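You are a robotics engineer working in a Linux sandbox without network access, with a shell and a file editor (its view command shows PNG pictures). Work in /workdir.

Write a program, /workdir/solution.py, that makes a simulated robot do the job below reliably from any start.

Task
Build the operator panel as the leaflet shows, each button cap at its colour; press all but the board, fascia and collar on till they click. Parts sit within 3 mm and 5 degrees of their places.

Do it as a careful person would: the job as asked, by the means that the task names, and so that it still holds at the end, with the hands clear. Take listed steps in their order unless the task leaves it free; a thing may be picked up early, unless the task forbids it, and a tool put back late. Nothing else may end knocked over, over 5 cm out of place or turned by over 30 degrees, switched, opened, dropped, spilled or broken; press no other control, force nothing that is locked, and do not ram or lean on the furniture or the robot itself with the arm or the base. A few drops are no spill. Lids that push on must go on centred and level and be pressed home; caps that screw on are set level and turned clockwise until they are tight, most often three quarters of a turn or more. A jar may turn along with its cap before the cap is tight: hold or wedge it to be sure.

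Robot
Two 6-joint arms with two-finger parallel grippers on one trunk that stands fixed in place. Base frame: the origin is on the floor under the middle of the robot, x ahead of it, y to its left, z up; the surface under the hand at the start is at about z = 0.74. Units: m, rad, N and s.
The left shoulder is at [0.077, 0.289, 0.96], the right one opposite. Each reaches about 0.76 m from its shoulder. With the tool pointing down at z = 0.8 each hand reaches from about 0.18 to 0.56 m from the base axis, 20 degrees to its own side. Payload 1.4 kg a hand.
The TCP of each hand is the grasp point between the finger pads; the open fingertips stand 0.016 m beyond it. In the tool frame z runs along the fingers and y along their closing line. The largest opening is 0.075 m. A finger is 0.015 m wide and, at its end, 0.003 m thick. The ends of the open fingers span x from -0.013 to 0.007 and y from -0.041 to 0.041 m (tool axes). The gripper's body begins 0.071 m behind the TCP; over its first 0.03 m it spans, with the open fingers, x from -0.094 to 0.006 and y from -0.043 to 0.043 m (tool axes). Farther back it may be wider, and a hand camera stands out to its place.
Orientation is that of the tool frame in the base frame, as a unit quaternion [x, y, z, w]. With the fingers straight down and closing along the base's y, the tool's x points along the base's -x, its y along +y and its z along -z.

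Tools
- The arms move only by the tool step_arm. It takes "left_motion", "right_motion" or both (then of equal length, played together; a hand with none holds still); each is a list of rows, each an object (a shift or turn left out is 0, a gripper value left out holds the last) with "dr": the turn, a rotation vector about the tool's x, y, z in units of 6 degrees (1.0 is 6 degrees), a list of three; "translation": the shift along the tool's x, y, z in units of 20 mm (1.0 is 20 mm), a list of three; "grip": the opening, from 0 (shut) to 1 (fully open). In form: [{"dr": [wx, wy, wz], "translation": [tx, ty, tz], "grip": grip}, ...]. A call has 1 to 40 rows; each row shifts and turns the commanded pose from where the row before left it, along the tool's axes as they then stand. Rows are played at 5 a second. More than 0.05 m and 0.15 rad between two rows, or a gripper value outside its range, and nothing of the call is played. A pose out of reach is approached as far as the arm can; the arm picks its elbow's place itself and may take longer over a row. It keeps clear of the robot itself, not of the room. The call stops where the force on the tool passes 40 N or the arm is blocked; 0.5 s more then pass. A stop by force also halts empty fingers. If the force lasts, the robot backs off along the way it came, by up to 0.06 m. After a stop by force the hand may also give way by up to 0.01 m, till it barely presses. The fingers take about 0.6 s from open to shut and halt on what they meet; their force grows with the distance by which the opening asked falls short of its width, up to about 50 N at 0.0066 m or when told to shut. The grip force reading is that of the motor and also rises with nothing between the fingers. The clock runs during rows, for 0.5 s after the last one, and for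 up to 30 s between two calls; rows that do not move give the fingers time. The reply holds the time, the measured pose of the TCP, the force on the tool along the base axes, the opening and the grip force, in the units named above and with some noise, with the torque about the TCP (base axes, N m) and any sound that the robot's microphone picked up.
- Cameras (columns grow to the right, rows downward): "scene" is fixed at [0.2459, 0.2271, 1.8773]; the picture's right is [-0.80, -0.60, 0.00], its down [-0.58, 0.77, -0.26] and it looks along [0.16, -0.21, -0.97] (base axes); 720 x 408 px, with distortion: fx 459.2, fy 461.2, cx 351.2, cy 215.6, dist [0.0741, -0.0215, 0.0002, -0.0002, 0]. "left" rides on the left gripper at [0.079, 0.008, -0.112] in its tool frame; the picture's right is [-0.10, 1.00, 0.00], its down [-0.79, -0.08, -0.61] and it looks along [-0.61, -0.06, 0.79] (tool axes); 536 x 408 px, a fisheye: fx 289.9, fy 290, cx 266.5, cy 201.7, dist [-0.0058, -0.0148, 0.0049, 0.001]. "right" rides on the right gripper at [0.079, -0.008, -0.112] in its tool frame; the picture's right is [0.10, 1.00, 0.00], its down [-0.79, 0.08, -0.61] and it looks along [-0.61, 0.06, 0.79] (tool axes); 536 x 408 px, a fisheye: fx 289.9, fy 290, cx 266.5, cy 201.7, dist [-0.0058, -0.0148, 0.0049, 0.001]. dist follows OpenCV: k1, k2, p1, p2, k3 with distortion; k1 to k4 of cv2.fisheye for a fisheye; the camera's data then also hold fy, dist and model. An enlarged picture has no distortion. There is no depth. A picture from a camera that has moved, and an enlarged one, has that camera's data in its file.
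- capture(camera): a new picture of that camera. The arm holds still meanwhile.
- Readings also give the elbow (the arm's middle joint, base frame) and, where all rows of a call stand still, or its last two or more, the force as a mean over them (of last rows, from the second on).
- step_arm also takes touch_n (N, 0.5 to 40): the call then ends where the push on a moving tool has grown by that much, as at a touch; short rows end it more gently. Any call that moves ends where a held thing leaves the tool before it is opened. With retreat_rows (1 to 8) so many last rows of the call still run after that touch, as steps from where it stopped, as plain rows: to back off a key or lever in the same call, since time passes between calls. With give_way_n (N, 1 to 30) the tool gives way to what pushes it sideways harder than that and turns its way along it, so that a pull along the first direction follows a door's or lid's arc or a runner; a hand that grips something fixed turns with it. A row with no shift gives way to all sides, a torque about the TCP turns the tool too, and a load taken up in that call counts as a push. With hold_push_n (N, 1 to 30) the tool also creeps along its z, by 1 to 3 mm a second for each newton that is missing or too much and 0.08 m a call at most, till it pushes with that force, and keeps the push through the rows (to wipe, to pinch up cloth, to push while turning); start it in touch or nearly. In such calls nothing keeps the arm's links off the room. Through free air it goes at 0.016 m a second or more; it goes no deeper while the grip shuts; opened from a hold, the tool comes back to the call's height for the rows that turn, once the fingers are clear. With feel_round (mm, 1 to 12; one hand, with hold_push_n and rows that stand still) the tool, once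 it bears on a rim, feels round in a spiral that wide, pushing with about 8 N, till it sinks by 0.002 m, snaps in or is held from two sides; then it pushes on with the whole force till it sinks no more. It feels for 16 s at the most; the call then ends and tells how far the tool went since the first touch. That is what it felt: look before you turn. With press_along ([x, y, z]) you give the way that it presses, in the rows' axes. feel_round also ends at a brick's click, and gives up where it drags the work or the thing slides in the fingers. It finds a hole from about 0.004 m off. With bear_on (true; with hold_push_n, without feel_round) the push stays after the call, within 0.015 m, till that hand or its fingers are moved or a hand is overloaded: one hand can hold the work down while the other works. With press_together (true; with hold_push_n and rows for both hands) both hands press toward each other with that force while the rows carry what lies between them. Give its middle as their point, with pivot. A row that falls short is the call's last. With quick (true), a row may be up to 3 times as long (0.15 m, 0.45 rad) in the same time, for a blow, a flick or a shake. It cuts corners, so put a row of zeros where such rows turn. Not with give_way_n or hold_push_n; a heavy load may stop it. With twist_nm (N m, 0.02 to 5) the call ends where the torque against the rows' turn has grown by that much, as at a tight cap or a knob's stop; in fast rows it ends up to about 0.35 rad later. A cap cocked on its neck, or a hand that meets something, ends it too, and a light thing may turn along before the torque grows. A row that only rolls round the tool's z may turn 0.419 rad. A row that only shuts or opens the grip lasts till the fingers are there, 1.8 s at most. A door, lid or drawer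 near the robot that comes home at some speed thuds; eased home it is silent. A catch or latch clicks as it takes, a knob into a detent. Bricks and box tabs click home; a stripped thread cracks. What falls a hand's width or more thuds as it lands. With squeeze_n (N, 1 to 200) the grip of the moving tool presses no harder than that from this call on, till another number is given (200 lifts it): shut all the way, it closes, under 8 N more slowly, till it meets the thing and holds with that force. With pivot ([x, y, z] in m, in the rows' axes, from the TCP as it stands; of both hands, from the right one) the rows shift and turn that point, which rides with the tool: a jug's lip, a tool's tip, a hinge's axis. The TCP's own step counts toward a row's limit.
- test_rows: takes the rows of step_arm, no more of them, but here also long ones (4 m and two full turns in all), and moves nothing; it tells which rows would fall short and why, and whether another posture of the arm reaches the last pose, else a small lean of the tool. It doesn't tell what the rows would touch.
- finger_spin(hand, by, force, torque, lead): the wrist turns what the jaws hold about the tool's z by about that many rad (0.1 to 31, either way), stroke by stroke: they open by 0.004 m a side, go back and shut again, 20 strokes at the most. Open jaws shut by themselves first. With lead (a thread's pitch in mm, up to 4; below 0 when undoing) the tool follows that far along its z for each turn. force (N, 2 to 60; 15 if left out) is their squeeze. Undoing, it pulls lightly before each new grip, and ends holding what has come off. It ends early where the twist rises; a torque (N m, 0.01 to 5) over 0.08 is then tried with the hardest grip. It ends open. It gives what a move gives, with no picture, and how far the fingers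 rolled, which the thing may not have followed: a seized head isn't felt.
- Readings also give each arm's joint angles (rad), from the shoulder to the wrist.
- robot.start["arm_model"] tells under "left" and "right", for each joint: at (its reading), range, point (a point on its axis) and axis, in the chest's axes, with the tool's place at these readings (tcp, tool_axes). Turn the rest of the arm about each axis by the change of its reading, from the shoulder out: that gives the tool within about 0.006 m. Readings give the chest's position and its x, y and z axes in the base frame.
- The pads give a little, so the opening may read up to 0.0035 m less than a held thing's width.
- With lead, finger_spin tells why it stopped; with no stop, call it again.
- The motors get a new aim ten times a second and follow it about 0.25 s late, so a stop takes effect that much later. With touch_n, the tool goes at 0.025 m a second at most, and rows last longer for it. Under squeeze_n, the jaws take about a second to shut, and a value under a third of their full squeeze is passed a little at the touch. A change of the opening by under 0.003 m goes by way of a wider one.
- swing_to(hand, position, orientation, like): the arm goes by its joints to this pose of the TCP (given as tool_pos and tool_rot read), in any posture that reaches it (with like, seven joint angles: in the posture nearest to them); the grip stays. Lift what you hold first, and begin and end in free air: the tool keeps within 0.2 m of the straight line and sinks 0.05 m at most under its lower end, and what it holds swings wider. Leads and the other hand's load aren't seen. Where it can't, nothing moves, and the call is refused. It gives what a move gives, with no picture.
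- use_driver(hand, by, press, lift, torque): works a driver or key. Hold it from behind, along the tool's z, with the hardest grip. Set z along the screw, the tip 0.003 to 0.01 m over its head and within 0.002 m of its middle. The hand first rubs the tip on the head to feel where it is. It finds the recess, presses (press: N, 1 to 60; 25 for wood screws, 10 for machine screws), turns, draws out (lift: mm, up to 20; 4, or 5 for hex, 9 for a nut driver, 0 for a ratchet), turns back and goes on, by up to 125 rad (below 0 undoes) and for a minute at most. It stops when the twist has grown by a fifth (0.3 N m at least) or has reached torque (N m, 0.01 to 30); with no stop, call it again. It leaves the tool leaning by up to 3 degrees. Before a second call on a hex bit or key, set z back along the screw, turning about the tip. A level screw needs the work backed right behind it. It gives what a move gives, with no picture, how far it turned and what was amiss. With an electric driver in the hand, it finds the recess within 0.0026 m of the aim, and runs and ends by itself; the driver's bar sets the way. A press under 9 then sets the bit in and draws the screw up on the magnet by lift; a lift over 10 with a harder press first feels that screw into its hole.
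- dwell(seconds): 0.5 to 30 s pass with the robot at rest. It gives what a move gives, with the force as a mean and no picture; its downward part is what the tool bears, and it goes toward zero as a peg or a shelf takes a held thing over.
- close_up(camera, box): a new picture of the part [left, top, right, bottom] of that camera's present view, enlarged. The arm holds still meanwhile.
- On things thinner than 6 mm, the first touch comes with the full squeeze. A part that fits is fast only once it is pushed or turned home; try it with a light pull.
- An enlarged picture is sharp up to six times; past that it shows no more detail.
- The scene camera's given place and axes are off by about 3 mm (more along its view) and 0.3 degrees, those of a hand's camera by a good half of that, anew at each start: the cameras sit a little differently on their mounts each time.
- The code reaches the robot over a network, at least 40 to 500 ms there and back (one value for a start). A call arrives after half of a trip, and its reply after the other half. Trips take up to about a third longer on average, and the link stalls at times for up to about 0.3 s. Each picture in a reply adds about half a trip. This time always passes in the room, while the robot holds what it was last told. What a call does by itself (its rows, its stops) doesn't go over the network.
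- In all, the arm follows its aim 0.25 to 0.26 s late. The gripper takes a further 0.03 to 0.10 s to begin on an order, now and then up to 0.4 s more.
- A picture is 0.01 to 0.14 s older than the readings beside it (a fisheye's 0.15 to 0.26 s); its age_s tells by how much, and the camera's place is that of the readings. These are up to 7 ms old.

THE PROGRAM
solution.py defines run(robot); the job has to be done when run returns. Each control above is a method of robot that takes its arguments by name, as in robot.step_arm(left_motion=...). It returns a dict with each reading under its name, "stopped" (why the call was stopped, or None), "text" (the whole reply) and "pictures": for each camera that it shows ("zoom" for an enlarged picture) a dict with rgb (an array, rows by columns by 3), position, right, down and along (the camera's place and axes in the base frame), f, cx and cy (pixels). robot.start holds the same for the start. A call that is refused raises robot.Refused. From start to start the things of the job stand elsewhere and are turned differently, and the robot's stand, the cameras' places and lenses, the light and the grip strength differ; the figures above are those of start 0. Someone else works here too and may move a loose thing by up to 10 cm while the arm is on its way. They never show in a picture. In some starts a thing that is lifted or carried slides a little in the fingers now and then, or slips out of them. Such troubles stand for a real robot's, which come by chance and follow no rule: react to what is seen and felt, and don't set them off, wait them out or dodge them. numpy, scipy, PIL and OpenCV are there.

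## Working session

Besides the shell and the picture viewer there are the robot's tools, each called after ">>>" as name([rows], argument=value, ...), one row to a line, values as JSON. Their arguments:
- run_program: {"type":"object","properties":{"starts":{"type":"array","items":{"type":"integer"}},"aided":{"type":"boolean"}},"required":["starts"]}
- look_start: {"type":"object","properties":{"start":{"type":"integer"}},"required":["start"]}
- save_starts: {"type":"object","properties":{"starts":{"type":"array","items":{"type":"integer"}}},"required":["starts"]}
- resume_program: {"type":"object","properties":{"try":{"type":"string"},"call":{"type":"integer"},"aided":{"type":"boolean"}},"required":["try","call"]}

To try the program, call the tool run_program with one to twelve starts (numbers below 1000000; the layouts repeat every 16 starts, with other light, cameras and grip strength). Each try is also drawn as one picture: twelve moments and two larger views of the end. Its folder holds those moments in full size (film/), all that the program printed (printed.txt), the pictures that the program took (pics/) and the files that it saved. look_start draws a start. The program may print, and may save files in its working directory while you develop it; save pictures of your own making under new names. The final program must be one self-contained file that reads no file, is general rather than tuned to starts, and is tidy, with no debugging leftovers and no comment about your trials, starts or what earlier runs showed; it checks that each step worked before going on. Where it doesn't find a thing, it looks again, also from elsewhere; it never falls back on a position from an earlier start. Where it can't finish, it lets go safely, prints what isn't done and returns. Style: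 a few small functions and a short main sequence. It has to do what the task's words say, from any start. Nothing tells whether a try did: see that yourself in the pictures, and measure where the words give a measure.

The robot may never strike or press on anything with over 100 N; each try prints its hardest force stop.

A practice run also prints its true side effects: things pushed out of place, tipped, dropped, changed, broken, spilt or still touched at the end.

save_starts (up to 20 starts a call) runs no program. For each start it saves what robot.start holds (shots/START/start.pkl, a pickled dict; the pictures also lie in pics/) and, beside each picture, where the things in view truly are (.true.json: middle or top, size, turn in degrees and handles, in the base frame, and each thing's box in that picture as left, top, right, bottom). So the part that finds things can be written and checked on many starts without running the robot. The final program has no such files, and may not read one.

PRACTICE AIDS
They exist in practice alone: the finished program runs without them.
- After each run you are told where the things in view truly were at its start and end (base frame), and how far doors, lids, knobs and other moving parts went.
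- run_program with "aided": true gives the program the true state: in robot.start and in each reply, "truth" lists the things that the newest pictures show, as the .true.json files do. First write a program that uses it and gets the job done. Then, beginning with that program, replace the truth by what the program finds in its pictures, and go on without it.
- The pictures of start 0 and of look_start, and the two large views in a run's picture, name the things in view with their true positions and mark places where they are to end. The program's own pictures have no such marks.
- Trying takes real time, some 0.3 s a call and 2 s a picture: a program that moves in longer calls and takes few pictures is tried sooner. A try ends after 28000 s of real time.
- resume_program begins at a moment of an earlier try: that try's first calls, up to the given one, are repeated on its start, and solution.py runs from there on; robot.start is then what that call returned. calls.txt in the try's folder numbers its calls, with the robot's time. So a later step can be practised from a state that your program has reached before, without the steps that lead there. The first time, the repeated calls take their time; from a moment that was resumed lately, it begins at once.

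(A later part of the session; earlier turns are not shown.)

```bash
cd /workdir && cat src/7_plan.py
```

```text
# ---------------------------------------------------------------- planning

# A grip: its middle (x, y), the height of the fingertips, the turn of the closing line from
# the part's y axis in degrees, the width between the fingers, and a cost.
GRIPS = {
    'board': [*[(x, -47, 27, 90, 34, 0) for x in (-56, -28, 0, 28, 56)],
              *[(*POST, 31, yaw, 15.4, 0.3) for yaw in range(0, 180, 30)],
              (-85, 12, 27, 0, 46.8, 0.3)],
    'fascia': [(-85, 22, 6, 90, 70, 0.2), *[(x, 57.5, 6, 0, 35, 0) for x in (-26, -12, 2)]],
    'screen': [(0, 0, 5, 0, 32, 0), (0, 0, 5, 90, 72, 2.5)],
    'relay': [(0, 0, low, yaw, width, low / 60) for low in (6, 10) for yaw, width in ((0, 18), (90, 22))],
    'rivet': [(0, 0, 19.3, 0, 14, 0)],
    'window': [(0, 0, 9, 0, 48, 0)],
    'cap': [(0, 0, 5, 0, 18, 0)],
    'knob': [(0, 0, 5, 0, 22, 0)],
    'collar': [(0, 0, 2.8, 0, 44, 0)],
    'mushroom': [(0, 0, 9, 0, 36, 0)],
}
PITCHES = np.arange(-10, 61, 5) * DEG
PAD = shift(z=10)
PLAY = 7
SKEW = 12
TRANSFER = 1.5
GRID_ORIGIN, GRID_SIZE = np.array([0, -750]), np.array([1200, 1600])


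def hand_points(gap):
    """Points on the hand's outside, about gap apart, and the finger that each moves with."""
    finger = []
    for z in np.arange(16, -62, -gap * 0.7):
        back = np.interp(-z, (-16, 0, 11, 23, 54), (-6, -18, -30, -44, -100))
        thick = np.interp(-z, (-16, 0, 11, 45, 66), (2.2, 5, 7.5, 20, 32))
        finger += [(x, y, z) for x in np.linspace(6, back, 2 + int((6 - back) / gap / (1 + (z < -20))))
                   for y in np.linspace(0, thick, 2 + int(thick / gap / 1.5))]
    palm = [(x, y, -56) for x in np.linspace(16, -114, 2 + int(80 / gap)) for y in np.linspace(-52, 52, 2 + int(60 / gap))]
    wrist = [(x, y, z) for x, z in ((16, -100), (-114, -100), (-5, -200), (-83, -200)) for y in (-58, 0, 58)]
    camera = [(88 + 22 * np.cos(a), y, -120 + 22 * np.sin(a))
              for a in np.linspace(-0.6, 2.4, 2 + int(30 / gap)) for y in np.linspace(-26, 26, 2 + int(40 / gap))]
    points = np.r_[finger, np.multiply(finger, (1, -1, 1)), palm, wrist, camera]
    sides = np.repeat([1, -1, 0], [len(finger), len(finger), len(points) - 2 * len(finger)])
    return points, np.outer(sides, (0, 0.5, 0))


FINE_HAND, COARSE_HAND = hand_points(6), hand_points(30)


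def underside(thing, margin):
    """Points over the footprint of a thing and a margin round it."""
    hx, hy = thing.size[:2] / 2 + margin
    x, y = np.meshgrid(np.linspace(-hx, hx, 2 + int(hx / 5)), np.linspace(-hy, hy, 2 + int(hy / 5)))
    return np.c_[x.ravel(), y.ravel(), np.full(x.size, 0.5)]


class Relief:
    """The heights of what stands on the table, with the small loose parts kept apart."""

    def __init__(self, bench, things):
        self.small = [thing for thing in things if thing.loose and thing.size[0] < 100]
        self.fixed, self.low = np.ones(GRID_SIZE, np.float32), np.zeros(GRID_SIZE, np.float32)
        self.owner = np.zeros(GRID_SIZE, np.int32)
        self.paint(self.fixed, bench.edge, 0, 0)
        solids = [apply(thing.pose, solid) for thing in things if thing not in self.small for solid in thing.solids]
        for solid in sorted(solids, key=lambda solid: solid[:, 2].max()):
            self.paint(self.fixed, solid, solid[:, 2].max(), 1)
        for k, thing in enumerate(self.small):
            self.paint(self.low, thing.body(), thing.body()[:, 2].max() + 4, 4)
            self.paint(self.owner, thing.body(), 1 << k, 4)

    @staticmethod
    def paint(layer, points, value, margin):
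        outline = cv2.convexHull((points[:, :2] - GRID_ORIGIN)[:, ::-1].round().astype(np.int32))
        cv2.fillConvexPoly(layer, outline, float(value))
        if margin:
            cv2.polylines(layer, [outline], True, float(value), 2 * margin)

    def clash(self, points):
        """For sets of points: whether they hit something fixed, and a bit for each small part hit."""
        i, j = np.moveaxis(np.clip(points[..., :2] - GRID_ORIGIN + 0.5, 0, GRID_SIZE - 1).astype(np.int32), -1, 0)
        z = points[..., 2]
        return (z < self.fixed[i, j]).any(-1), np.bitwise_or.reduce(self.owner[i, j] * (z < self.low[i, j]), -1)

    def cost(self, points):
        hit, bits = self.clash(points)
        return np.where(hit, np.inf, TRANSFER * np.bitwise_count(bits))

    def in_the_way(self, points):
        bits = self.clash(points)[1]
        return [thing for k, thing in enumerate(self.small) if bits >> k & 1]


class Grasp:
    """Ways to hold a part: tool poses in the part's frame, openings to come with, and costs."""

    def __init__(self, tool, width, cost):
        self.tool, self.width, self.cost = tool, width, cost
        self.opening = np.minimum(width + PLAY, OPEN)

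    def __getitem__(self, k):
        return Grasp(self.tool[k], self.width[k], self.cost[k])

    def hand(self, poses, model=FINE_HAND):
        points, spread = model
        return apply(poses, points + spread * np.asarray(self.opening)[..., None, None])


def presses_of(thing):
    """Grips that set the fingertips on top of a part, on its frame if it has one."""
    spans = [(0, 0)] if thing.round else [(0, thing.size[1] - 9), (90, min(thing.size[0] - 9, 73))]
    return [(0, 0, thing.size[2] + 1, yaw, span - PLAY, 0) for yaw, span in spans]


def finger_reach(pitch):
    """How far the fingertips' lowest corner lies under the pads."""
    return 6 * abs(np.cos(pitch)) + 5.5 * abs(np.sin(pitch))


def tipping_grasps(thing):
    """Grasps from all round a toppled part that keep the fingers off the table, also a quarter turn on."""
    pitch = np.arange(-180, 180, 5) * DEG
    foot = 17 if thing.kind == 'rivet' else 2.5
    z = np.where(np.cos(pitch) > 0, foot + finger_reach(pitch), thing.size[2] - 2.5 - finger_reach(pitch))
    x = -np.sign(np.sin(pitch)) * np.maximum(2.5 + finger_reach(pitch + QUARTER) - thing.size[0] / 2, 0)
    tool = shift(x, 0, z) @ turn('y', -pitch) @ DOWN @ inv(PAD)
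    return Grasp(tool, np.full(len(pitch), thing.size[0]), np.zeros(len(pitch)))


def grasps_of(thing, grips=None):
    if thing.tipped:
        return tipping_grasps(thing)
    flips = (0, 180) if SYMMETRY.get(thing.kind) == 1 else (0,)
    x, y, low, yaw, width, cost, flip, pitch = np.array(
        [(*grip, flip, pitch) for grip in grips or GRIPS[thing.kind] for flip in flips for pitch in PITCHES]).T
    tool = shift(x, y, low + finger_reach(pitch)) @ turn('z', (yaw + flip) * DEG) @ turn('y', -pitch) @ DOWN @ inv(PAD)
    grasps = Grasp(tool, width, cost + 0.7 * (pitch - 0.2) ** 2)
    points = grasps.hand(tool)[:, :, None]
    return grasps[~((points > thing.boxes[:, 0]) & (points < thing.boxes[:, 1])).all(-1).any((1, 2))]


def turns_of(thing, count=24):
    """The turns that leave a part as it was."""
    count = 2 if thing.tipped else SYMMETRY.get(thing.kind, count)
    return turn('z', np.arange(count) * 2 * np.pi / count)


def reach_costs(arm, relief, poses, grasps, fine):
    """The cost of having the hand in each grasp (last axis) at each pose of the part."""
    tools = poses[..., None, :, :] @ grasps.tool
    q, room = arm.calibration.joints(tools)
    costs = np.where(room > 0.03, 2 * np.maximum(0.35 - room, 0) + 0.15 * (q[..., 4:] ** 2).sum(-1), np.inf)
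    index = np.nonzero(np.isfinite(costs))
    for first in range(0, len(index[0]), 2000):
        part = tuple(axis[first:first + 2000] for axis in index)
        points = grasps[part[-1]].hand(tools[part], FINE_HAND if fine else COARSE_HAND)
        costs[part] += relief.cost(points)
        if fine:
            costs[part] += np.where(arm.calibration.joints(shift(z=45) @ tools[part])[1] > 0, 0, np.inf)
            for way in ((3, 0, 0), (-3, 0, 0), (0, 3, 0), (0, -3, 0)):
                costs[part] += 0.25 * (relief.cost(points + way) > 0)
    return costs


def resting_places(bench, relief, thing, quarters, keep_free=()):
    """Poses, tipped by some quarter turns, in which a part can be set down away from some points; and their costs."""
    yaws = np.arange(0, 1 if thing.round and not thing.tipped else 360 / SYMMETRY.get(thing.kind, 1), 20) * DEG
    if thing.kind == 'rivet' and not quarters:
        x, yaw = (a.ravel() for a in np.meshgrid(RACK_XS, yaws))
        poses = bench.one('rack').pose @ shift(x, 0, 2.5) @ turn('z', yaw)
        return poses, relief.cost(apply(poses, ring(0, 0, 20, 5)))
    big = thing.size[0] > 100
    x, y, yaw = (a.ravel() for a in np.meshgrid(np.arange(200, 680, 24), np.arange(-420, 540, 24), yaws))
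    poses = shift(x, y) @ turn('z', yaw)
    poses = poses[np.isfinite(relief.cost(apply(poses, ring(0, 0, 0.5, *thing.size[:2] / 2 + 8))))]
    if len(keep_free):
        poses = poses[KDTree(keep_free[:, :2]).query(poses[:, :2, 3])[0] > norm(thing.size[:2]) / 2 + 15]
    costs = relief.cost(apply(poses, underside(thing, 8 if big else 30 if thing.tipped else 16)))
    costs += norm(poses[:, :2, 3] - bench.one('housing').pose[:2, 3], axis=1) / 1000
    keep = np.argsort(costs, kind='stable')[:min(np.isfinite(costs).sum(), 4000)]
    keep = np.random.default_rng(0).permutation(keep)[:2000 if big else 700]
    return poses[keep] @ thing.rest(quarters), costs[keep]


class Transfer:
    """One arm takes a part in some grasp to a pose; room is the space that takes.

    The grasp is meant for the part as it lies after a turn about its own axis.
    """

    def __init__(self, arm, thing, grasp, turn_first, end, final, relief):
        self.arm, self.thing, self.grasp, self.end, self.final = arm, thing, grasp, end, final
        self.turn, self.start = turn_first, thing.pose @ turn_first
        points = np.vstack([*grasp.hand(np.array([self.start, end]) @ grasp.tool), apply(end, underside(thing, 8))])
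        self.room, self.blockers = points[points[:, 2] < 35], relief.in_the_way(points)


def costs_at(arms, relief, thing, grasps, poses, fine=True):
    """The costs of having a part at some poses, by its turn, the arm and the grasp (last axes)."""
    turned = poses[..., None, :, :] @ turns_of(thing, 24 if fine else 12)
    return np.stack([reach_costs(arm, relief, turned, grasps, fine) for arm in arms], -2)


def pick_costs(arms, relief, thing, grasps):
    """The turns at which a part can be taken up, and their costs by turn, arm and grasp.

    At a pinch, a small box is taken askew, and the closing fingers square it.
    """
    skews, extra = np.zeros(1), np.zeros(1)
    if thing.tipped == 2:
        skews, extra = np.arange(0, 180, 15), np.zeros(12)
    elif thing.kind in ('relay', 'screen', 'window'):
        skews, extra = np.array([0, -SKEW, SKEW]), np.array([0, 2.5, 2.5])
    skews = turn('z', skews * DEG)
    costs = costs_at(arms, relief, thing, grasps, thing.pose @ skews) + extra[:, None, None, None]
    return (skews[:, None] @ turns_of(thing)).reshape(-1, 4, 4), np.concatenate(costs)


def cheapest_way(start, end, stops, stop_costs, grasp_costs):
    """The cost of the best chain of transfers, its first arm and grasp, and its stops.

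    start, end and each of stops hold the costs of being there by arm and grasp.
    Without an end, the first stop is the goal.
    """
    values, onwards = [np.full(start.shape, np.inf) if end is None else end], []
    for _ in range(1 if end is None else 3):
        further = 0 if end is None else TRANSFER + (stops + grasp_costs + values[-1]).min((1, 2))
        onwards.append(stop_costs + further)
        values.append(np.minimum(values[0], (stops + onwards[-1][:, None, None]).min(0, initial=np.inf)))
    total = start + grasp_costs + values.pop()
    first = way = np.unravel_index(total.argmin(), total.shape)
    chain = []
    while onwards and (stops[:, *way] + onwards[-1]).min(initial=np.inf) < values[0][way]:
        chain.append((stops[:, *way] + onwards.pop()).argmin())
        way = np.unravel_index((stops[chain[-1]] + grasp_costs + values[len(onwards)]).argmin(), total.shape)
    return total.min(), first, chain


def plan(bench, arms, thing, goals, keep_free=(), hold=None):
    """The cost of bringing a part to one of some goals, or out of the way, and the first transfer.

    Stops on the way are first judged roughly, and exactly once they are part of the best chain.
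    """
    relief = Relief(bench, bench.others(thing))
    grasps, turns = hold.grasp() if hold else grasps_of(thing), turns_of(thing)
    costs = partial(costs_at, arms, relief, thing, grasps)
    starts, here = (turns, np.zeros((1, 1, 1))) if hold else pick_costs(arms, relief, thing, grasps)
    there = None if goals is None else costs(goals) + abs(wrap(4 * tilt(goals)))[:, None, None, None]
    ends = here.min(0), None if goals is None else there.min((0, 1))
    cost, way, chain = cheapest_way(*ends, here[:0], np.zeros(0), grasps.cost)
    if cost > TRANSFER + 0.5 and np.isfinite(here).any():
        places, place_costs = resting_places(bench, relief, thing, thing.tipped, keep_free)
        stops = np.concatenate([costs(some, False).min(1) for some in np.array_split(places, 1 + len(places) // 100)])
        exact = {}
        while True:
            cost, way, chain = cheapest_way(*ends, stops, place_costs, grasps.cost)
            if cost == np.inf or exact.keys() >= set(chain):
                break
            for n in chain:
                exact[n] = costs(places[n])
                stops[n] = exact[n].min(0)
    if cost == np.inf:
        return cost, None
    poses, there = (places[chain[0]], exact[chain[0]]) if chain else (goals[:, None], there)
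    end = (poses @ turns).reshape(-1, 4, 4)[there[..., *way].argmin()]
    return cost, Transfer(arms[way[0]], thing, grasps[way[1]], starts[here[:, *way].argmin()], end, not chain, relief)


def plan_righting(bench, arms, thing):
    """The next transfer toward turning a toppled part a quarter turn back.

    On the table it may be let go somewhat short of that, as it settles by itself.
    """
    goals, costs = resting_places(bench, Relief(bench, bench.others(thing)), thing, thing.tipped - 1)
    goals = goals[costs < costs.min(initial=np.inf) + TRANSFER][:200]
    if thing.kind != 'rivet' or thing.tipped == 2:
        goals = np.concatenate([goals @ shift(*thing.middle) @ turn('y', lean * DEG) @ shift(*-thing.middle)
                                for lean in (-20, -10, 10, 20)])
        goals = shift(z=1.5 - apply(goals, thing.points)[..., 2].min(1)) @ goals
    _, move = plan(bench, arms, thing, goals) if len(goals) else (np.inf, None)
    if not move:
        raise Trouble(f'the {thing} cannot be stood up again')
    move.final = False
    return move
```

```bash
cd /workdir && cat src/8_skills.py
```

```text
# ---------------------------------------------------------------- moving among the things

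SAFE = 92


def outside(arm, width):
    """Points on the hand and on what it holds, in the tool's frame."""
    points, spread = FINE_HAND
    hold = arm.hold
    load = [apply(inv(hold.tool), np.r_[underside(hold.thing, 0), hold.thing.points[::9]])] if hold else []
    return np.vstack([points[::3] + spread[::3] * max(arm.width, width or 0), *load])


def is_free(arm, relief, poses, points):
    """Tells whether the tool can be at all of some poses."""
    points = apply(poses, points)
    return ((arm.calibration.joints(poses)[1] > 0).all() and relief.cost(points).max() == 0
            and arm.calibration.clearance(points).min() > -8)


def drawn_back(arm, pose, back, lean):
    """A pose moved toward the arm's base, with the fingers leaning farther out by some degrees."""
    x, y = (inv(arm.base) @ pose @ WRIST)[:2, 3]
    axes = shift(*pose[:3, 3]) @ turn('z', np.arctan2(y, x))
    return axes @ shift(-back) @ turn('y', -lean * DEG) @ inv(axes) @ pose


def raised(arm, relief, pose, points):
    """A pose near another in which hand and load pass over everything but the leaflet."""
    back, lean = np.mgrid[-60:200:20, -20:21:10].reshape(2, -1)
    poses = drawn_back(arm, pose, back, lean)
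    poses = shift(z=np.maximum(SAFE - apply(poses, points)[..., 2].min(1), 0)) @ poses
    order = np.argsort(abs(back) + 3 * abs(lean) + 1000 * np.maximum(0.15 - arm.calibration.joints(poses)[1], 0))
    free = (k for k in order[:30] if is_free(arm, relief, sweep(arm.base, pose, poses[k], 15), points))
    return poses[next(free, order[0])]


def ways_between(arm, start, end):
    """Detours from one raised pose to another: none at first, then ever nearer in or farther out."""
    for back in (0, 40, -40, 80, -80, 120, 160):
        ways = [(arm.base - pose @ WRIST)[:2, 3] for pose in (start, end)]
        yield [shift(*way / norm(way) * back, abs(back) / 4) @ pose for way, pose in zip(ways, (start, end))]


def pass_over(arm, bench, target, width=None):
    """Moves up, over and down to a pose in free air."""
    relief = Relief(bench, bench.others(arm.hold and arm.hold.thing))
    points = outside(arm, width)
    start, end = (raised(arm, relief, pose, points) for pose in (arm.pose, target))
    free = (way for way in ways_between(arm, start, end) if is_free(arm, relief, sweep(arm.base, *way, 20), points))
    arm.go(start, *next(free, ()), end, target, step=25 if arm.hold else 35, width=width)


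def park(arm, bench):
    parking = arm.station(*PARKED)
    if norm((arm.pose - parking)[:3, 3]) > 40:
        pass_over(arm, bench, parking)


def travel(arm, bench, target, width=None):
    park(arm.other, bench)
    pass_over(arm, bench, target, width)


def lookouts(arms, bench, point):
    """Brings a hand to one lookout after another, first those that show a point best."""
    def distance(lookout):
        arm, pose = lookout
        return norm(arm.fisheye(point, pose) - (268, 150)) + norm((pose @ arm.mount)[:3, 3] - point)

    for arm, pose in sorted(((arm, arm.station(*station)) for arm in arms for station in SURVEY + SECOND_SURVEY),
                            key=distance):
        travel(arm, bench, pose, OPEN)
        yield arm


def search(arms, bench, point):
    """Looks over the table, first round a point, until nothing is missing."""
    if bench.missing():
        for arm in lookouts(arms, bench, point):
            bench.scan(arm)
            if not bench.missing():
                break


# ---------------------------------------------------------------- picking and placing

STANDING = np.array([10, 10, 0.5, 0.003, 0.003, 0.1])
GRIPPED = np.array([0.7, 0.5, 0.5, 0.01, 0.02, 0.01])
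SLID = np.array([6, 0.7, 6, 0.02, 0.25, 0.02])
SHIFTED = np.array([3, 3, 1, 0.003, 0.003, 0.01])
LOOSE_FIT = np.array([0.8, 0.8, 0.3, 0.001, 0.001, 0.005])
SEATED = np.array([2, 2, 4, 0.03, 0.03, 0.03])


class Hold:
    """A part in the hand; tool is the tool's pose in the part's frame."""

    def __init__(self, thing, tool, width):
        self.thing, self.tool, self.width = thing, tool, width

    def grasp(self):
        return Grasp(self.tool[None], np.array([self.width]), np.zeros(1))


def steepness(eye, thing):
    """The sine of the angle at which a camera looks down on a part."""
    way = eye - thing.centre()
    return way[..., 2] / norm(way, axis=-1)


def share_shown(eye, thing, others):
    """The share of a part's upper half that no other thing hides."""
    points = apply(thing.pose, np.r_[ring(0, 0, thing.size[2], *thing.size[:2] / 2, 2),
                                     ring(0, 0, thing.size[2] / 2, *thing.size[:2] / 2, 2)])
    covered = [hidden(apply(inv(other.pose), points), apply(inv(other.pose), eye), other.boxes).any(1)
               for other in others]
    return 1 - np.any(covered, 0).mean()


def vantage(arm, bench, thing, hover):
    """The pose nearest to one over a part that shows it unhidden and from well above."""
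    back, up, lean = np.mgrid[0:160:20, 0:200:20, 0:-41:-10].reshape(3, -1)
    poses = shift(z=up) @ drawn_back(arm, hover, back, lean)
    eyes, pixels = (poses @ arm.mount)[:, :3, 3], arm.fisheye([thing.centre()], poses)[:, 0]
    good = ((arm.calibration.joints(poses)[1] > 0.03) & (steepness(eyes, thing) > 0.4)
            & ((pixels > (80, 60)) & (pixels < (456, 230))).all(1))
    others = bench.others(thing)
    relief, points = Relief(bench, others), outside(arm, OPEN)
    for k in np.argsort(back + up - 3 * lean):
        if good[k] and share_shown(eyes[k], thing, others) > 0.7 and (k == 0 or is_free(arm, relief, poses[[k]], points)):
            return poses[k]
    return hover


def sight(arm, bench, thing):
    """Where a close look finds a loose part that has not been moved."""
    others = bench.others(thing)
    if share_shown((arm.pose @ arm.mount)[:3, 3], thing, others) < 0.4:
        return thing.pose
    view = arm.look(thing.body(), 14)
    guess = view.search(thing.pieces, [thing.pose], 8, others)
    spread = STANDING * [1, 1, 1, 1, 1, 0.01 if thing.round and thing.tipped != 1 else 1]
    ground = thing.pose @ inv(thing.rest(thing.tipped))
    seen, quality, _ = view.fit(thing.pieces, guess, spread, others, axes=ground, prior=thing.pose)
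    if quality < (0.6 if steepness(view.eye, thing) > 0.3 else 0.4):
        raise Lost(f'the {thing} is not where it was', thing)
    return seen


def come_over(bench, move, height):
    """Looks at a part and brings the open hand over it. Tells if it lies as the transfer needs it."""
    arm, thing, tool = move.arm, move.thing, move.turn @ move.grasp.tool
    askew = not thing.round and abs(move.turn[0, 1]) > 0.1
    lookout = vantage(arm, bench, thing, shift(z=height) @ thing.pose @ tool)
    travel(arm, bench, lookout, move.grasp.opening + 4 * askew)
    thing.pose = sight(arm, bench, thing)
    if norm((thing.pose - move.start)[:2, 3]) > 6 or arm.calibration.joints(thing.pose @ tool)[1] < -0.02:
        return False
    hover = shift(z=height) @ thing.pose @ tool
    if norm((lookout - hover)[:3, 3]) > 12:
        pass_over(arm, bench, hover)
        thing.pose = sight(arm, bench, thing)
    return True


def pick(bench, move):
    """Takes up a part; or tells that it lies otherwise than planned for."""
    arm, thing, grasp = move.arm, move.thing, move.grasp
    above = max(thing.body()[:, 2].max() + 6 - apply(move.start @ grasp.tool, [0, 0, 16])[2], 14)
    if not come_over(bench, move, above + 20):
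        return False
    arm.lower(shift(z=above) @ thing.pose @ move.turn @ grasp.tool)
    thing.pose = sight(arm, bench, thing)
    tool = thing.pose @ move.turn @ grasp.tool
    if not arm.lower(tool):
        arm.rise(40)
        raise Lost(f'the fingers did not get down to the {thing}', thing)
    arm.grip(0)
    if not -4.5 < arm.width - grasp.width < 1.5:
        let_go(arm, grasp.width)
        raise Lost(f'the {thing} was not gripped', thing)
    arm.sounds.clear()
    miss = untwist(inv(tool @ PAD) @ arm.pose @ PAD) * [1, 0, 1, 0, 1, 0]
    arm.hold = Hold(thing, grasp.tool @ PAD @ twist(miss) @ inv(PAD), arm.width)
    arm.rise(30)
    return True


def let_go(arm, width):
    arm.hold = None
    arm.grip(width + PLAY)
    arm.rise(40)


def check_hold(view, bench, hold):
    """Measures how the part sits in the fingers, which it may have slid in."""
    thing = hold.thing
    others, pad, expected = bench.others(thing), view.tool @ PAD, view.tool @ inv(hold.tool)
    seen, quality, _ = view.fit(thing.pieces, expected, GRIPPED, others, axes=pad)
    if quality < 0.8:
        leans = np.linspace(-0.36, 0.36, 25 if thing.size[0] > 100 else 7)
        guess = view.search(thing.pieces, pad @ turn('y', leans) @ inv(pad) @ expected, 8, others)
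        slid, better, _ = view.fit(thing.pieces, guess, SLID, others, axes=pad, prior=expected)
        if better > quality + 0.1:
            seen, quality = slid, better
    thing.pose = seen if quality > 0.4 else expected
    if quality <= 0.4 and steepness(view.eye, thing) > 0.25:
        raise Trouble(f'the {thing} is not seen in the hand')
    hold.tool = inv(thing.pose) @ view.tool


def joined(things):
    """The pieces of some things, in the frame of the first."""
    return [(apply(inv(things[0].pose) @ thing.pose, points), shade, solid)
            for thing in things for points, shade, solid in thing.pieces]


def move_along(things, pose):
    """Gives the first of some things a new pose, and the others with it."""
    change = level(pose, things[0].pose[2, 3]) @ inv(things[0].pose)
    for thing in things:
        thing.pose = change @ thing.pose


def find_shift(view, landmarks, point, others):
    """How some things that belong together lie shifted from where they were, seen near a point.

    Their poses take up the level part of that shift. They have some play among each other,
    so the first of them has the last word.
    """
    main, home, pieces = landmarks[0], landmarks[0].pose, joined(landmarks)
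    seen, quality, _ = view.fit(pieces, view.search(pieces, [home], 8, others), SHIFTED, others,
                                axes=shift(*point), prior=home)
    move_along(landmarks, seen if quality > 0.35 else home)
    exact, alone, _ = view.fit(main.pieces, seen, LOOSE_FIT, [*others, *landmarks[1:]], axes=shift(*point))
    if quality < 0.35 or max(quality, alone) < 0.55:
        raise Trouble(f'the {main.kind} is not where it was')
    return (exact if alone > 0.55 else seen) @ inv(home)


def line_up(arm, bench, pose, landmarks):
    """Looks at the held part and at a pose among some landmarks; returns that pose as it is seen."""
    hold, thing = arm.hold, arm.hold.thing
    view = arm.look(np.r_[apply(pose, thing.points), apply(arm.pose @ inv(hold.tool), thing.points)], 35)
    check_hold(view, bench, hold)
    return find_shift(view, landmarks, pose[:3, 3], [thing]) @ pose if landmarks else pose


def enter(arm, pose, entry, force):
    """Lowers the held part into a pose, and presses it home once it has entered. Tells if it got there."""
    tool, point = pose @ arm.hold.tool, inv(arm.hold.tool)[:3, 3]
    inside = shift(z=entry - 5 if force else -4) @ tool
    arm.go(shift(z=entry + 13) @ tool, step=8)
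    arm.lower(shift(z=entry + 2) @ tool)
    arm.lower(inside)
    if entry and arm.hold.thing.size[0] < 100 and arm.height_over(tool) > (entry - 2.5 if force else 2.5):
        arm.press(shift(z=-2) @ arm.pose, point, 4)
        if not force:
            arm.lower(inside)
    if force and arm.height_over(tool) < entry - 2.5:
        arm.press_home(np.clip(arm.height_over(tool) + 1, 0, 11), point, force)
    return arm.clicked() or arm.height_over(tool) < (2.5 if entry else 4)


def place(arm, bench, pose, landmarks=(), entry=0, force=0):
    """Puts the held part into a pose among some landmarks and lets it go.

    Where it catches on a rim, it is lifted and tried at the likeliest spot beside.
    """
    hold, anchor = arm.hold, landmarks[0] if landmarks else bench.one('rack')
    offset = inv(anchor.pose) @ pose
    spots = np.mgrid[-5:5.1:0.5, -5:5.1:0.5].reshape(2, -1).T
    chances = np.exp(-(spots ** 2).sum(1) / 8)
    for _ in range(10):
        aside = shift(*spots[chances.argmax()])
        travel(arm, bench, aside @ shift(z=entry + 22) @ anchor.pose @ offset @ hold.tool)
        seen = line_up(arm, bench, anchor.pose @ offset, landmarks)
        if enter(arm, aside @ seen, entry, force):
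            hold.thing.pose = anchor.pose @ offset
            return let_go(arm, hold.width)
        missed = (arm.pose @ inv(hold.tool) - seen)[:3, 3]
        chances *= 1 - 0.95 * np.exp(-((spots - missed[:2]) ** 2).sum(1) / 5)
        arm.rise(entry + 30 - missed[2])
    raise Trouble(f'the {hold.thing} did not go into its place')


def put_aside(bench, move):
    """Sets the held part on the table, or an upright rivet in the rack."""
    if move.thing.kind == 'rivet' and tilt(move.end) < 0.5:
        place(move.arm, bench, move.end, [bench.one('rack')], 15)
    else:
        place(move.arm, bench, move.end)
        move.thing.settle()


def thumb(arms, bench, thing, landmarks, force):
    """Presses a part home from above with the fingertips. Returns the arm that did it."""
    presses = grasps_of(thing, presses_of(thing))
    costs = costs_at(arms, Relief(bench, bench.others(thing)), thing, presses, thing.pose) + presses.cost
    if costs.min() == np.inf:
        raise Trouble(f'the {thing} cannot be pressed')
    n, a, k = np.unravel_index(costs.argmin(), costs.shape)
    arm, tool = arms[a], turns_of(thing)[n] @ presses.tool[k]
    travel(arm, bench, shift(z=28) @ thing.pose @ tool, presses.opening[k])
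    arm.sounds.clear()
    goal = inspect(arm, thing, landmarks, 9) @ tool
    arm.lower(shift(z=-3) @ goal)
    arm.press_home(np.clip(arm.height_over(goal) + 2, 0, 8), apply(inv(tool), thing.middle * 2), force)
    arm.rise(35)
    return arm


def inspect(arm, thing, landmarks, most=3):
    """Makes sure that a part stands over its place on the panel, no higher than most; returns that place."""
    view = arm.look(thing.body(), 30)
    before = thing.pose
    place = find_shift(view, [*landmarks, thing], before[:3, 3], []) @ before
    guess = view.search(thing.pieces, [place], most, landmarks) if most > 3 else place
    seen, quality, _ = view.fit(thing.pieces, guess, SEATED, landmarks, prior=place)
    error = inv(place) @ seen
    if quality < 0.5 or norm(error[:2, 3]) > 2.5 or abs(apply(error, underside(thing, 0))[:, 2] - 0.5).max() > most:
        thing.pose = thing.pose @ error
        raise Trouble(f'the {thing} does not sit in its place')
    return place
```

```bash
cd /workdir && cat src/9_main.py; ls; ls x; cat build.py
```

```text
# ---------------------------------------------------------------- the job

class Seat:
    """A place on the panel: the part it takes, what carries it, and how it is entered.

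    entry is the height at which the part first meets the panel; force is 0 if it doesn't click.
    """

    def __init__(self, kind, base, offset, entry, force):
        self.kind, self.base, self.offset, self.entry, self.force = kind, base, offset, entry, force
        self.colour, self.done = None, False

    def __str__(self):
        return f'{self.colour} cap' if self.colour else self.kind

    def pose(self, bench):
        return bench.one(self.base).pose @ shift(*self.offset)

    def goals(self, bench):
        """The poses in which a part may be let go. The window may lean on its near edge."""
        leans = np.array([0, 5, 10, 15] if self.kind == 'window' else [0]) * DEG
        return self.pose(bench) @ shift(0, -24, 6) @ turn('x', leans) @ shift(0, 24, -6)

    def takes(self, thing):
        return thing.loose and thing.kind == self.kind and self.colour in (None, thing.colour)


def steps_of_leaflet():
    return [
        [Seat('board', 'housing', (0, 0, 12), 28, 0)],
        [Seat('screen', 'board', (*DISPLAY, 10.3), 5.7, 8)],
        [Seat('relay', 'board', (x, y, 5.4), 7.6, 12) for x, y in RELAYS],
        [Seat('fascia', 'housing', (0, 0, 35), 26, 0)],
        [Seat('rivet', 'fascia', (x, y, -2), 15, 6) for x, y in CORNERS],
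        [Seat('window', 'fascia', (*DISPLAY, 6.4), 6, 8)],
        [Seat('cap', 'board', (x, -47, 36.9), 8.5, 13) for x in CAP_XS],
        [Seat('knob', 'board', (x, y, 36.9), 8.5, 10) for x, y in POTS],
        [Seat('collar', 'board', (*POST, 35.2), 18, 0)],
        [Seat('mushroom', 'board', (*POST, 45), 9, 15)]]


def cleared(arms, bench, move):
    """A transfer, or the one that first has to take something out of its way."""
    keep_free = np.zeros((0, 3))
    for _ in range(4):
        if not move.blockers:
            return move
        blocker, keep_free = move.blockers[0], np.r_[keep_free, move.room]
        cost, move = plan(bench, arms, blocker, None, keep_free)
        if cost == np.inf:
            break
    raise Trouble(f'the {blocker} cannot be taken out of the way')


def next_transfer(arms, bench, seats):
    """Shares out the parts among some seats; returns one seat and the next transfer toward it."""
    parts = [thing for thing in bench.things if any(seat.takes(thing) for seat in seats)]
    for part in parts:
        if part.tipped:
            return None, cleared(arms, bench, plan_righting(bench, arms, part))
    plans = {(i, j): plan(bench, arms, part, seat.goals(bench))
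             for i, seat in enumerate(seats) for j, part in enumerate(parts) if seat.takes(part)}
    costs = np.full((len(seats), len(parts)), 99.0)
    for pair, (cost, _) in plans.items():
        costs[pair] = min(cost, 99)
    pairs = [pair for pair in zip(*linear_sum_assignment(costs)) if costs[pair] < 99]
    if not pairs:
        raise Trouble(f'no {seats[0].kind} can be brought to its place')
    pair = min(pairs, key=lambda pair: costs[pair])
    return seats[pair[0]], cleared(arms, bench, plans[pair][1])


def early_transfer(arms, bench, seats):
    """A transfer for a part that the growing panel would hem in, if there is one."""
    home = bench.one('housing').pose
    panel = [Thing(seat.kind, home @ shift(*seat.offset)) for seat in seats if seat.base == 'housing']
    for thing in [thing for thing in bench.things if thing.loose and thing.size[0] < 100]:
        now, later = (pick_costs(arms, Relief(bench, bench.others(thing) + more), thing, grasps_of(thing))[1].min()
                      for more in ([], panel))
        if later > now + TRANSFER:
            cost, move = plan(bench, arms, thing, None, apply(home @ shift(y=100), underside(panel[-1], 50)))
            if cost < np.inf:
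                return cleared(arms, bench, move)
    return None


def read_colours(arms, bench, seats):
    """Gives each cap's seat the colour of the bar under it on the fascia."""
    names = [cap.colour for cap in bench.all('cap')]
    bars = [[(seat.offset[0] + x, -68.6, 13) for x in range(-7, 8)] for seat in seats]
    fascia = bench.one('fascia')
    for arm in lookouts(arms, bench, apply(fascia.pose, [0, -68, 13])):
        view = arm.look(fascia.body(), 5)
        seen, quality, _ = view.fit(fascia.pieces, view.search(fascia.pieces, [fascia.pose], 8), SHIFTED)
        pixels = view.pixels(apply(seen, bars))
        masks = dict(view.colours, blue=view.colours['blue'] | view.colours['bench'])
        shares = np.array([view.at(np.float32(masks[name]), pixels).mean(1) for name in names])
        caps, places = linear_sum_assignment(shares, maximize=True)
        if quality > 0.5 and len(caps) == len(seats) and shares[caps, places].min() > 0.5:
            for cap, k in zip(caps, places):
                seats[k].colour = names[cap]
            return
    raise Trouble('the colours on the fascia could not be matched with the caps')


def fit_part(arms, bench, move, seat):
    """Puts the held part into its seat and makes sure that it is home."""
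    arm, thing = move.arm, move.thing
    leaning = tilt(move.end) > 0.01
    landmarks = sorted(bench.panel(), key=lambda part: part.kind != seat.base)
    place(arm, bench, move.end, landmarks, seat.entry, 0 if leaning else seat.force)
    if seat.force and not arm.clicked():
        thing.pose = seat.pose(bench)
        arm = thumb(arms, bench, thing, landmarks, seat.force)
    if not (seat.force and arm.clicked()):
        inspect(arm, thing, landmarks)
    thing.loose, seat.done = False, True


def find_panel(arms, bench):
    """Looks where the housing and what is on it stand now."""
    panel = bench.panel()
    for arm in islice(lookouts(arms, bench, panel[0].centre()), 6):
        view = arm.look(panel[0].body(), 100)
        patches = [rectangle(view, blob, 20) for blob in blobs(~view.colours['bench'] & ~view.hand, 2000)]
        guesses = [T @ turn('z', np.pi * (T[0, 1] < 0)) for T, length, width in patches if 200 < length < 360]
        for guess in [panel[0].pose, *guesses]:
            seen, quality, _ = view.locate(joined(panel), guess, RESTING, 40, tries=3)
            if quality > 0.6:
                return move_along(panel, seen)
    raise Trouble('the housing was not found again')


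def free_hands(arms, bench):
    """Stands a part that is still held in a free place, and forgets one that has slipped out."""
    for arm in arms:
        hold = arm.hold
        if hold and arm.still_holds():
            _, move = plan(bench, [arm], hold.thing, None, hold=hold)
            if not move:
                raise Trouble(f'there is no free place for the {hold.thing}')
            put_aside(bench, move)
        elif hold:
            arm.hold = None
            bench.things.remove(hold.thing)


def recover(arms, bench, trouble):
    """After a trouble, empties the hands and brings what is known of the table up to date."""
    point = max(arms, key=lambda arm: norm((arm.pose - arm.station(*PARKED))[:3, 3])).pose[:3, 3] * [1, 1, 0]
    free_hands(arms, bench)
    if isinstance(trouble, Lost):
        bench.things.remove(trouble.thing)
    else:
        find_panel(arms, bench)
    search(arms, bench, point)


def persist(arms, bench, work):
    """Does a piece of work, and tries it again after a trouble."""
    trouble = None
    for _ in range(5):
        try:
            if trouble:
                recover(arms, bench, trouble)
            return work()
        except (Trouble, arms[0].robot.Refused) as error:
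            trouble = error
            print(f'{error}; looking again')
    raise trouble


def make_room(arms, bench, seats):
    """Fetches the parts that the growing panel would hem in."""
    for _ in range(12):
        move = early_transfer(arms, bench, seats)
        if not move:
            break
        if pick(bench, move):
            put_aside(bench, move)


def fill_seat(arms, bench, seats):
    """Fills one of the open seats of a step, by as many transfers as that takes."""
    if seats[0].kind == 'cap' and not seats[0].colour:
        read_colours(arms, bench, seats)
    for _ in range(12):
        seat, move = next_transfer(arms, bench, [seat for seat in seats if not seat.done])
        if pick(bench, move):
            if move.final:
                return fit_part(arms, bench, move, seat)
            put_aside(bench, move)
    raise Trouble(f'no {seats[0].kind} got to its place')


def run(robot):
    arms, bench = [Arm(robot, side) for side in BASES], None
    arms[0].other, arms[1].other = arms[::-1]
    steps = steps_of_leaflet()
    seats = sum(steps, [])
    try:
        bench = first_look(arms)
        search(arms, bench, bench.one('housing').centre())
        persist(arms, bench, partial(make_room, arms, bench, seats))
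        for step in steps:
            for _ in step:
                persist(arms, bench, partial(fill_seat, arms, bench, step))
    except (Trouble, robot.Refused) as error:
        print(f'Stopped: {error}')
    if bench:
        for arm in arms:
            park(arm, bench)
    left = [str(seat) for seat in seats if not seat.done]
    print('Not fitted: ' + ', '.join(left) if left else 'The panel is built.')
build.py
dv.py
e1.py
ed.py
fit0.py
geo.pkl
geo.py
hooks.py
lg.py
lib0.py
mksnap.py
mont.py
old
ov.sh
pics
plans.sh
rect.py
runs
sh.py
shots
solution.py
src
start0
t1.py
t10.py
t11.py
t12.py
t13.py
t14.py
t15.py
t16.py
t17.py
t18.py
t19.py
t2.py
t20.py
t21.py
t22.py
t23.py
t24.py
t25.py
t26.py
t27.py
t28.py
t29.py
t3.py
t30.py
t31.py
t32.py
t33.py
t4.py
t5.py
t6.py
t7.py
t8.py
t9.py
topv.py
v
x
dbg.py
e1.py
e10.py
e11.py
e2.py
e3.py
e4.py
e5.py
e6.py
e7.py
e8.py
e9.py
full.py
import sys,glob
src=''.join(open(f).read() for f in sorted(glob.glob('/workdir/src/[0-9]*.py')))
if len(sys.argv)>1:
    src+=open('/workdir/hooks.py').read()+open('/workdir/x/dbg.py').read()
    src+=open(sys.argv[1]).read().replace("exec(open('/workdir/x/dbg.py').read())",'') if sys.argv[1].endswith('.py') else 'def experiment(R): go_on(R,%r,%s)\n'%(sys.argv[1],','.join(sys.argv[2:]))
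open('/workdir/solution.py','w').write(src.rstrip()+'\n');compile(src,'s','exec');print(src.count('\n'),'lines')
```

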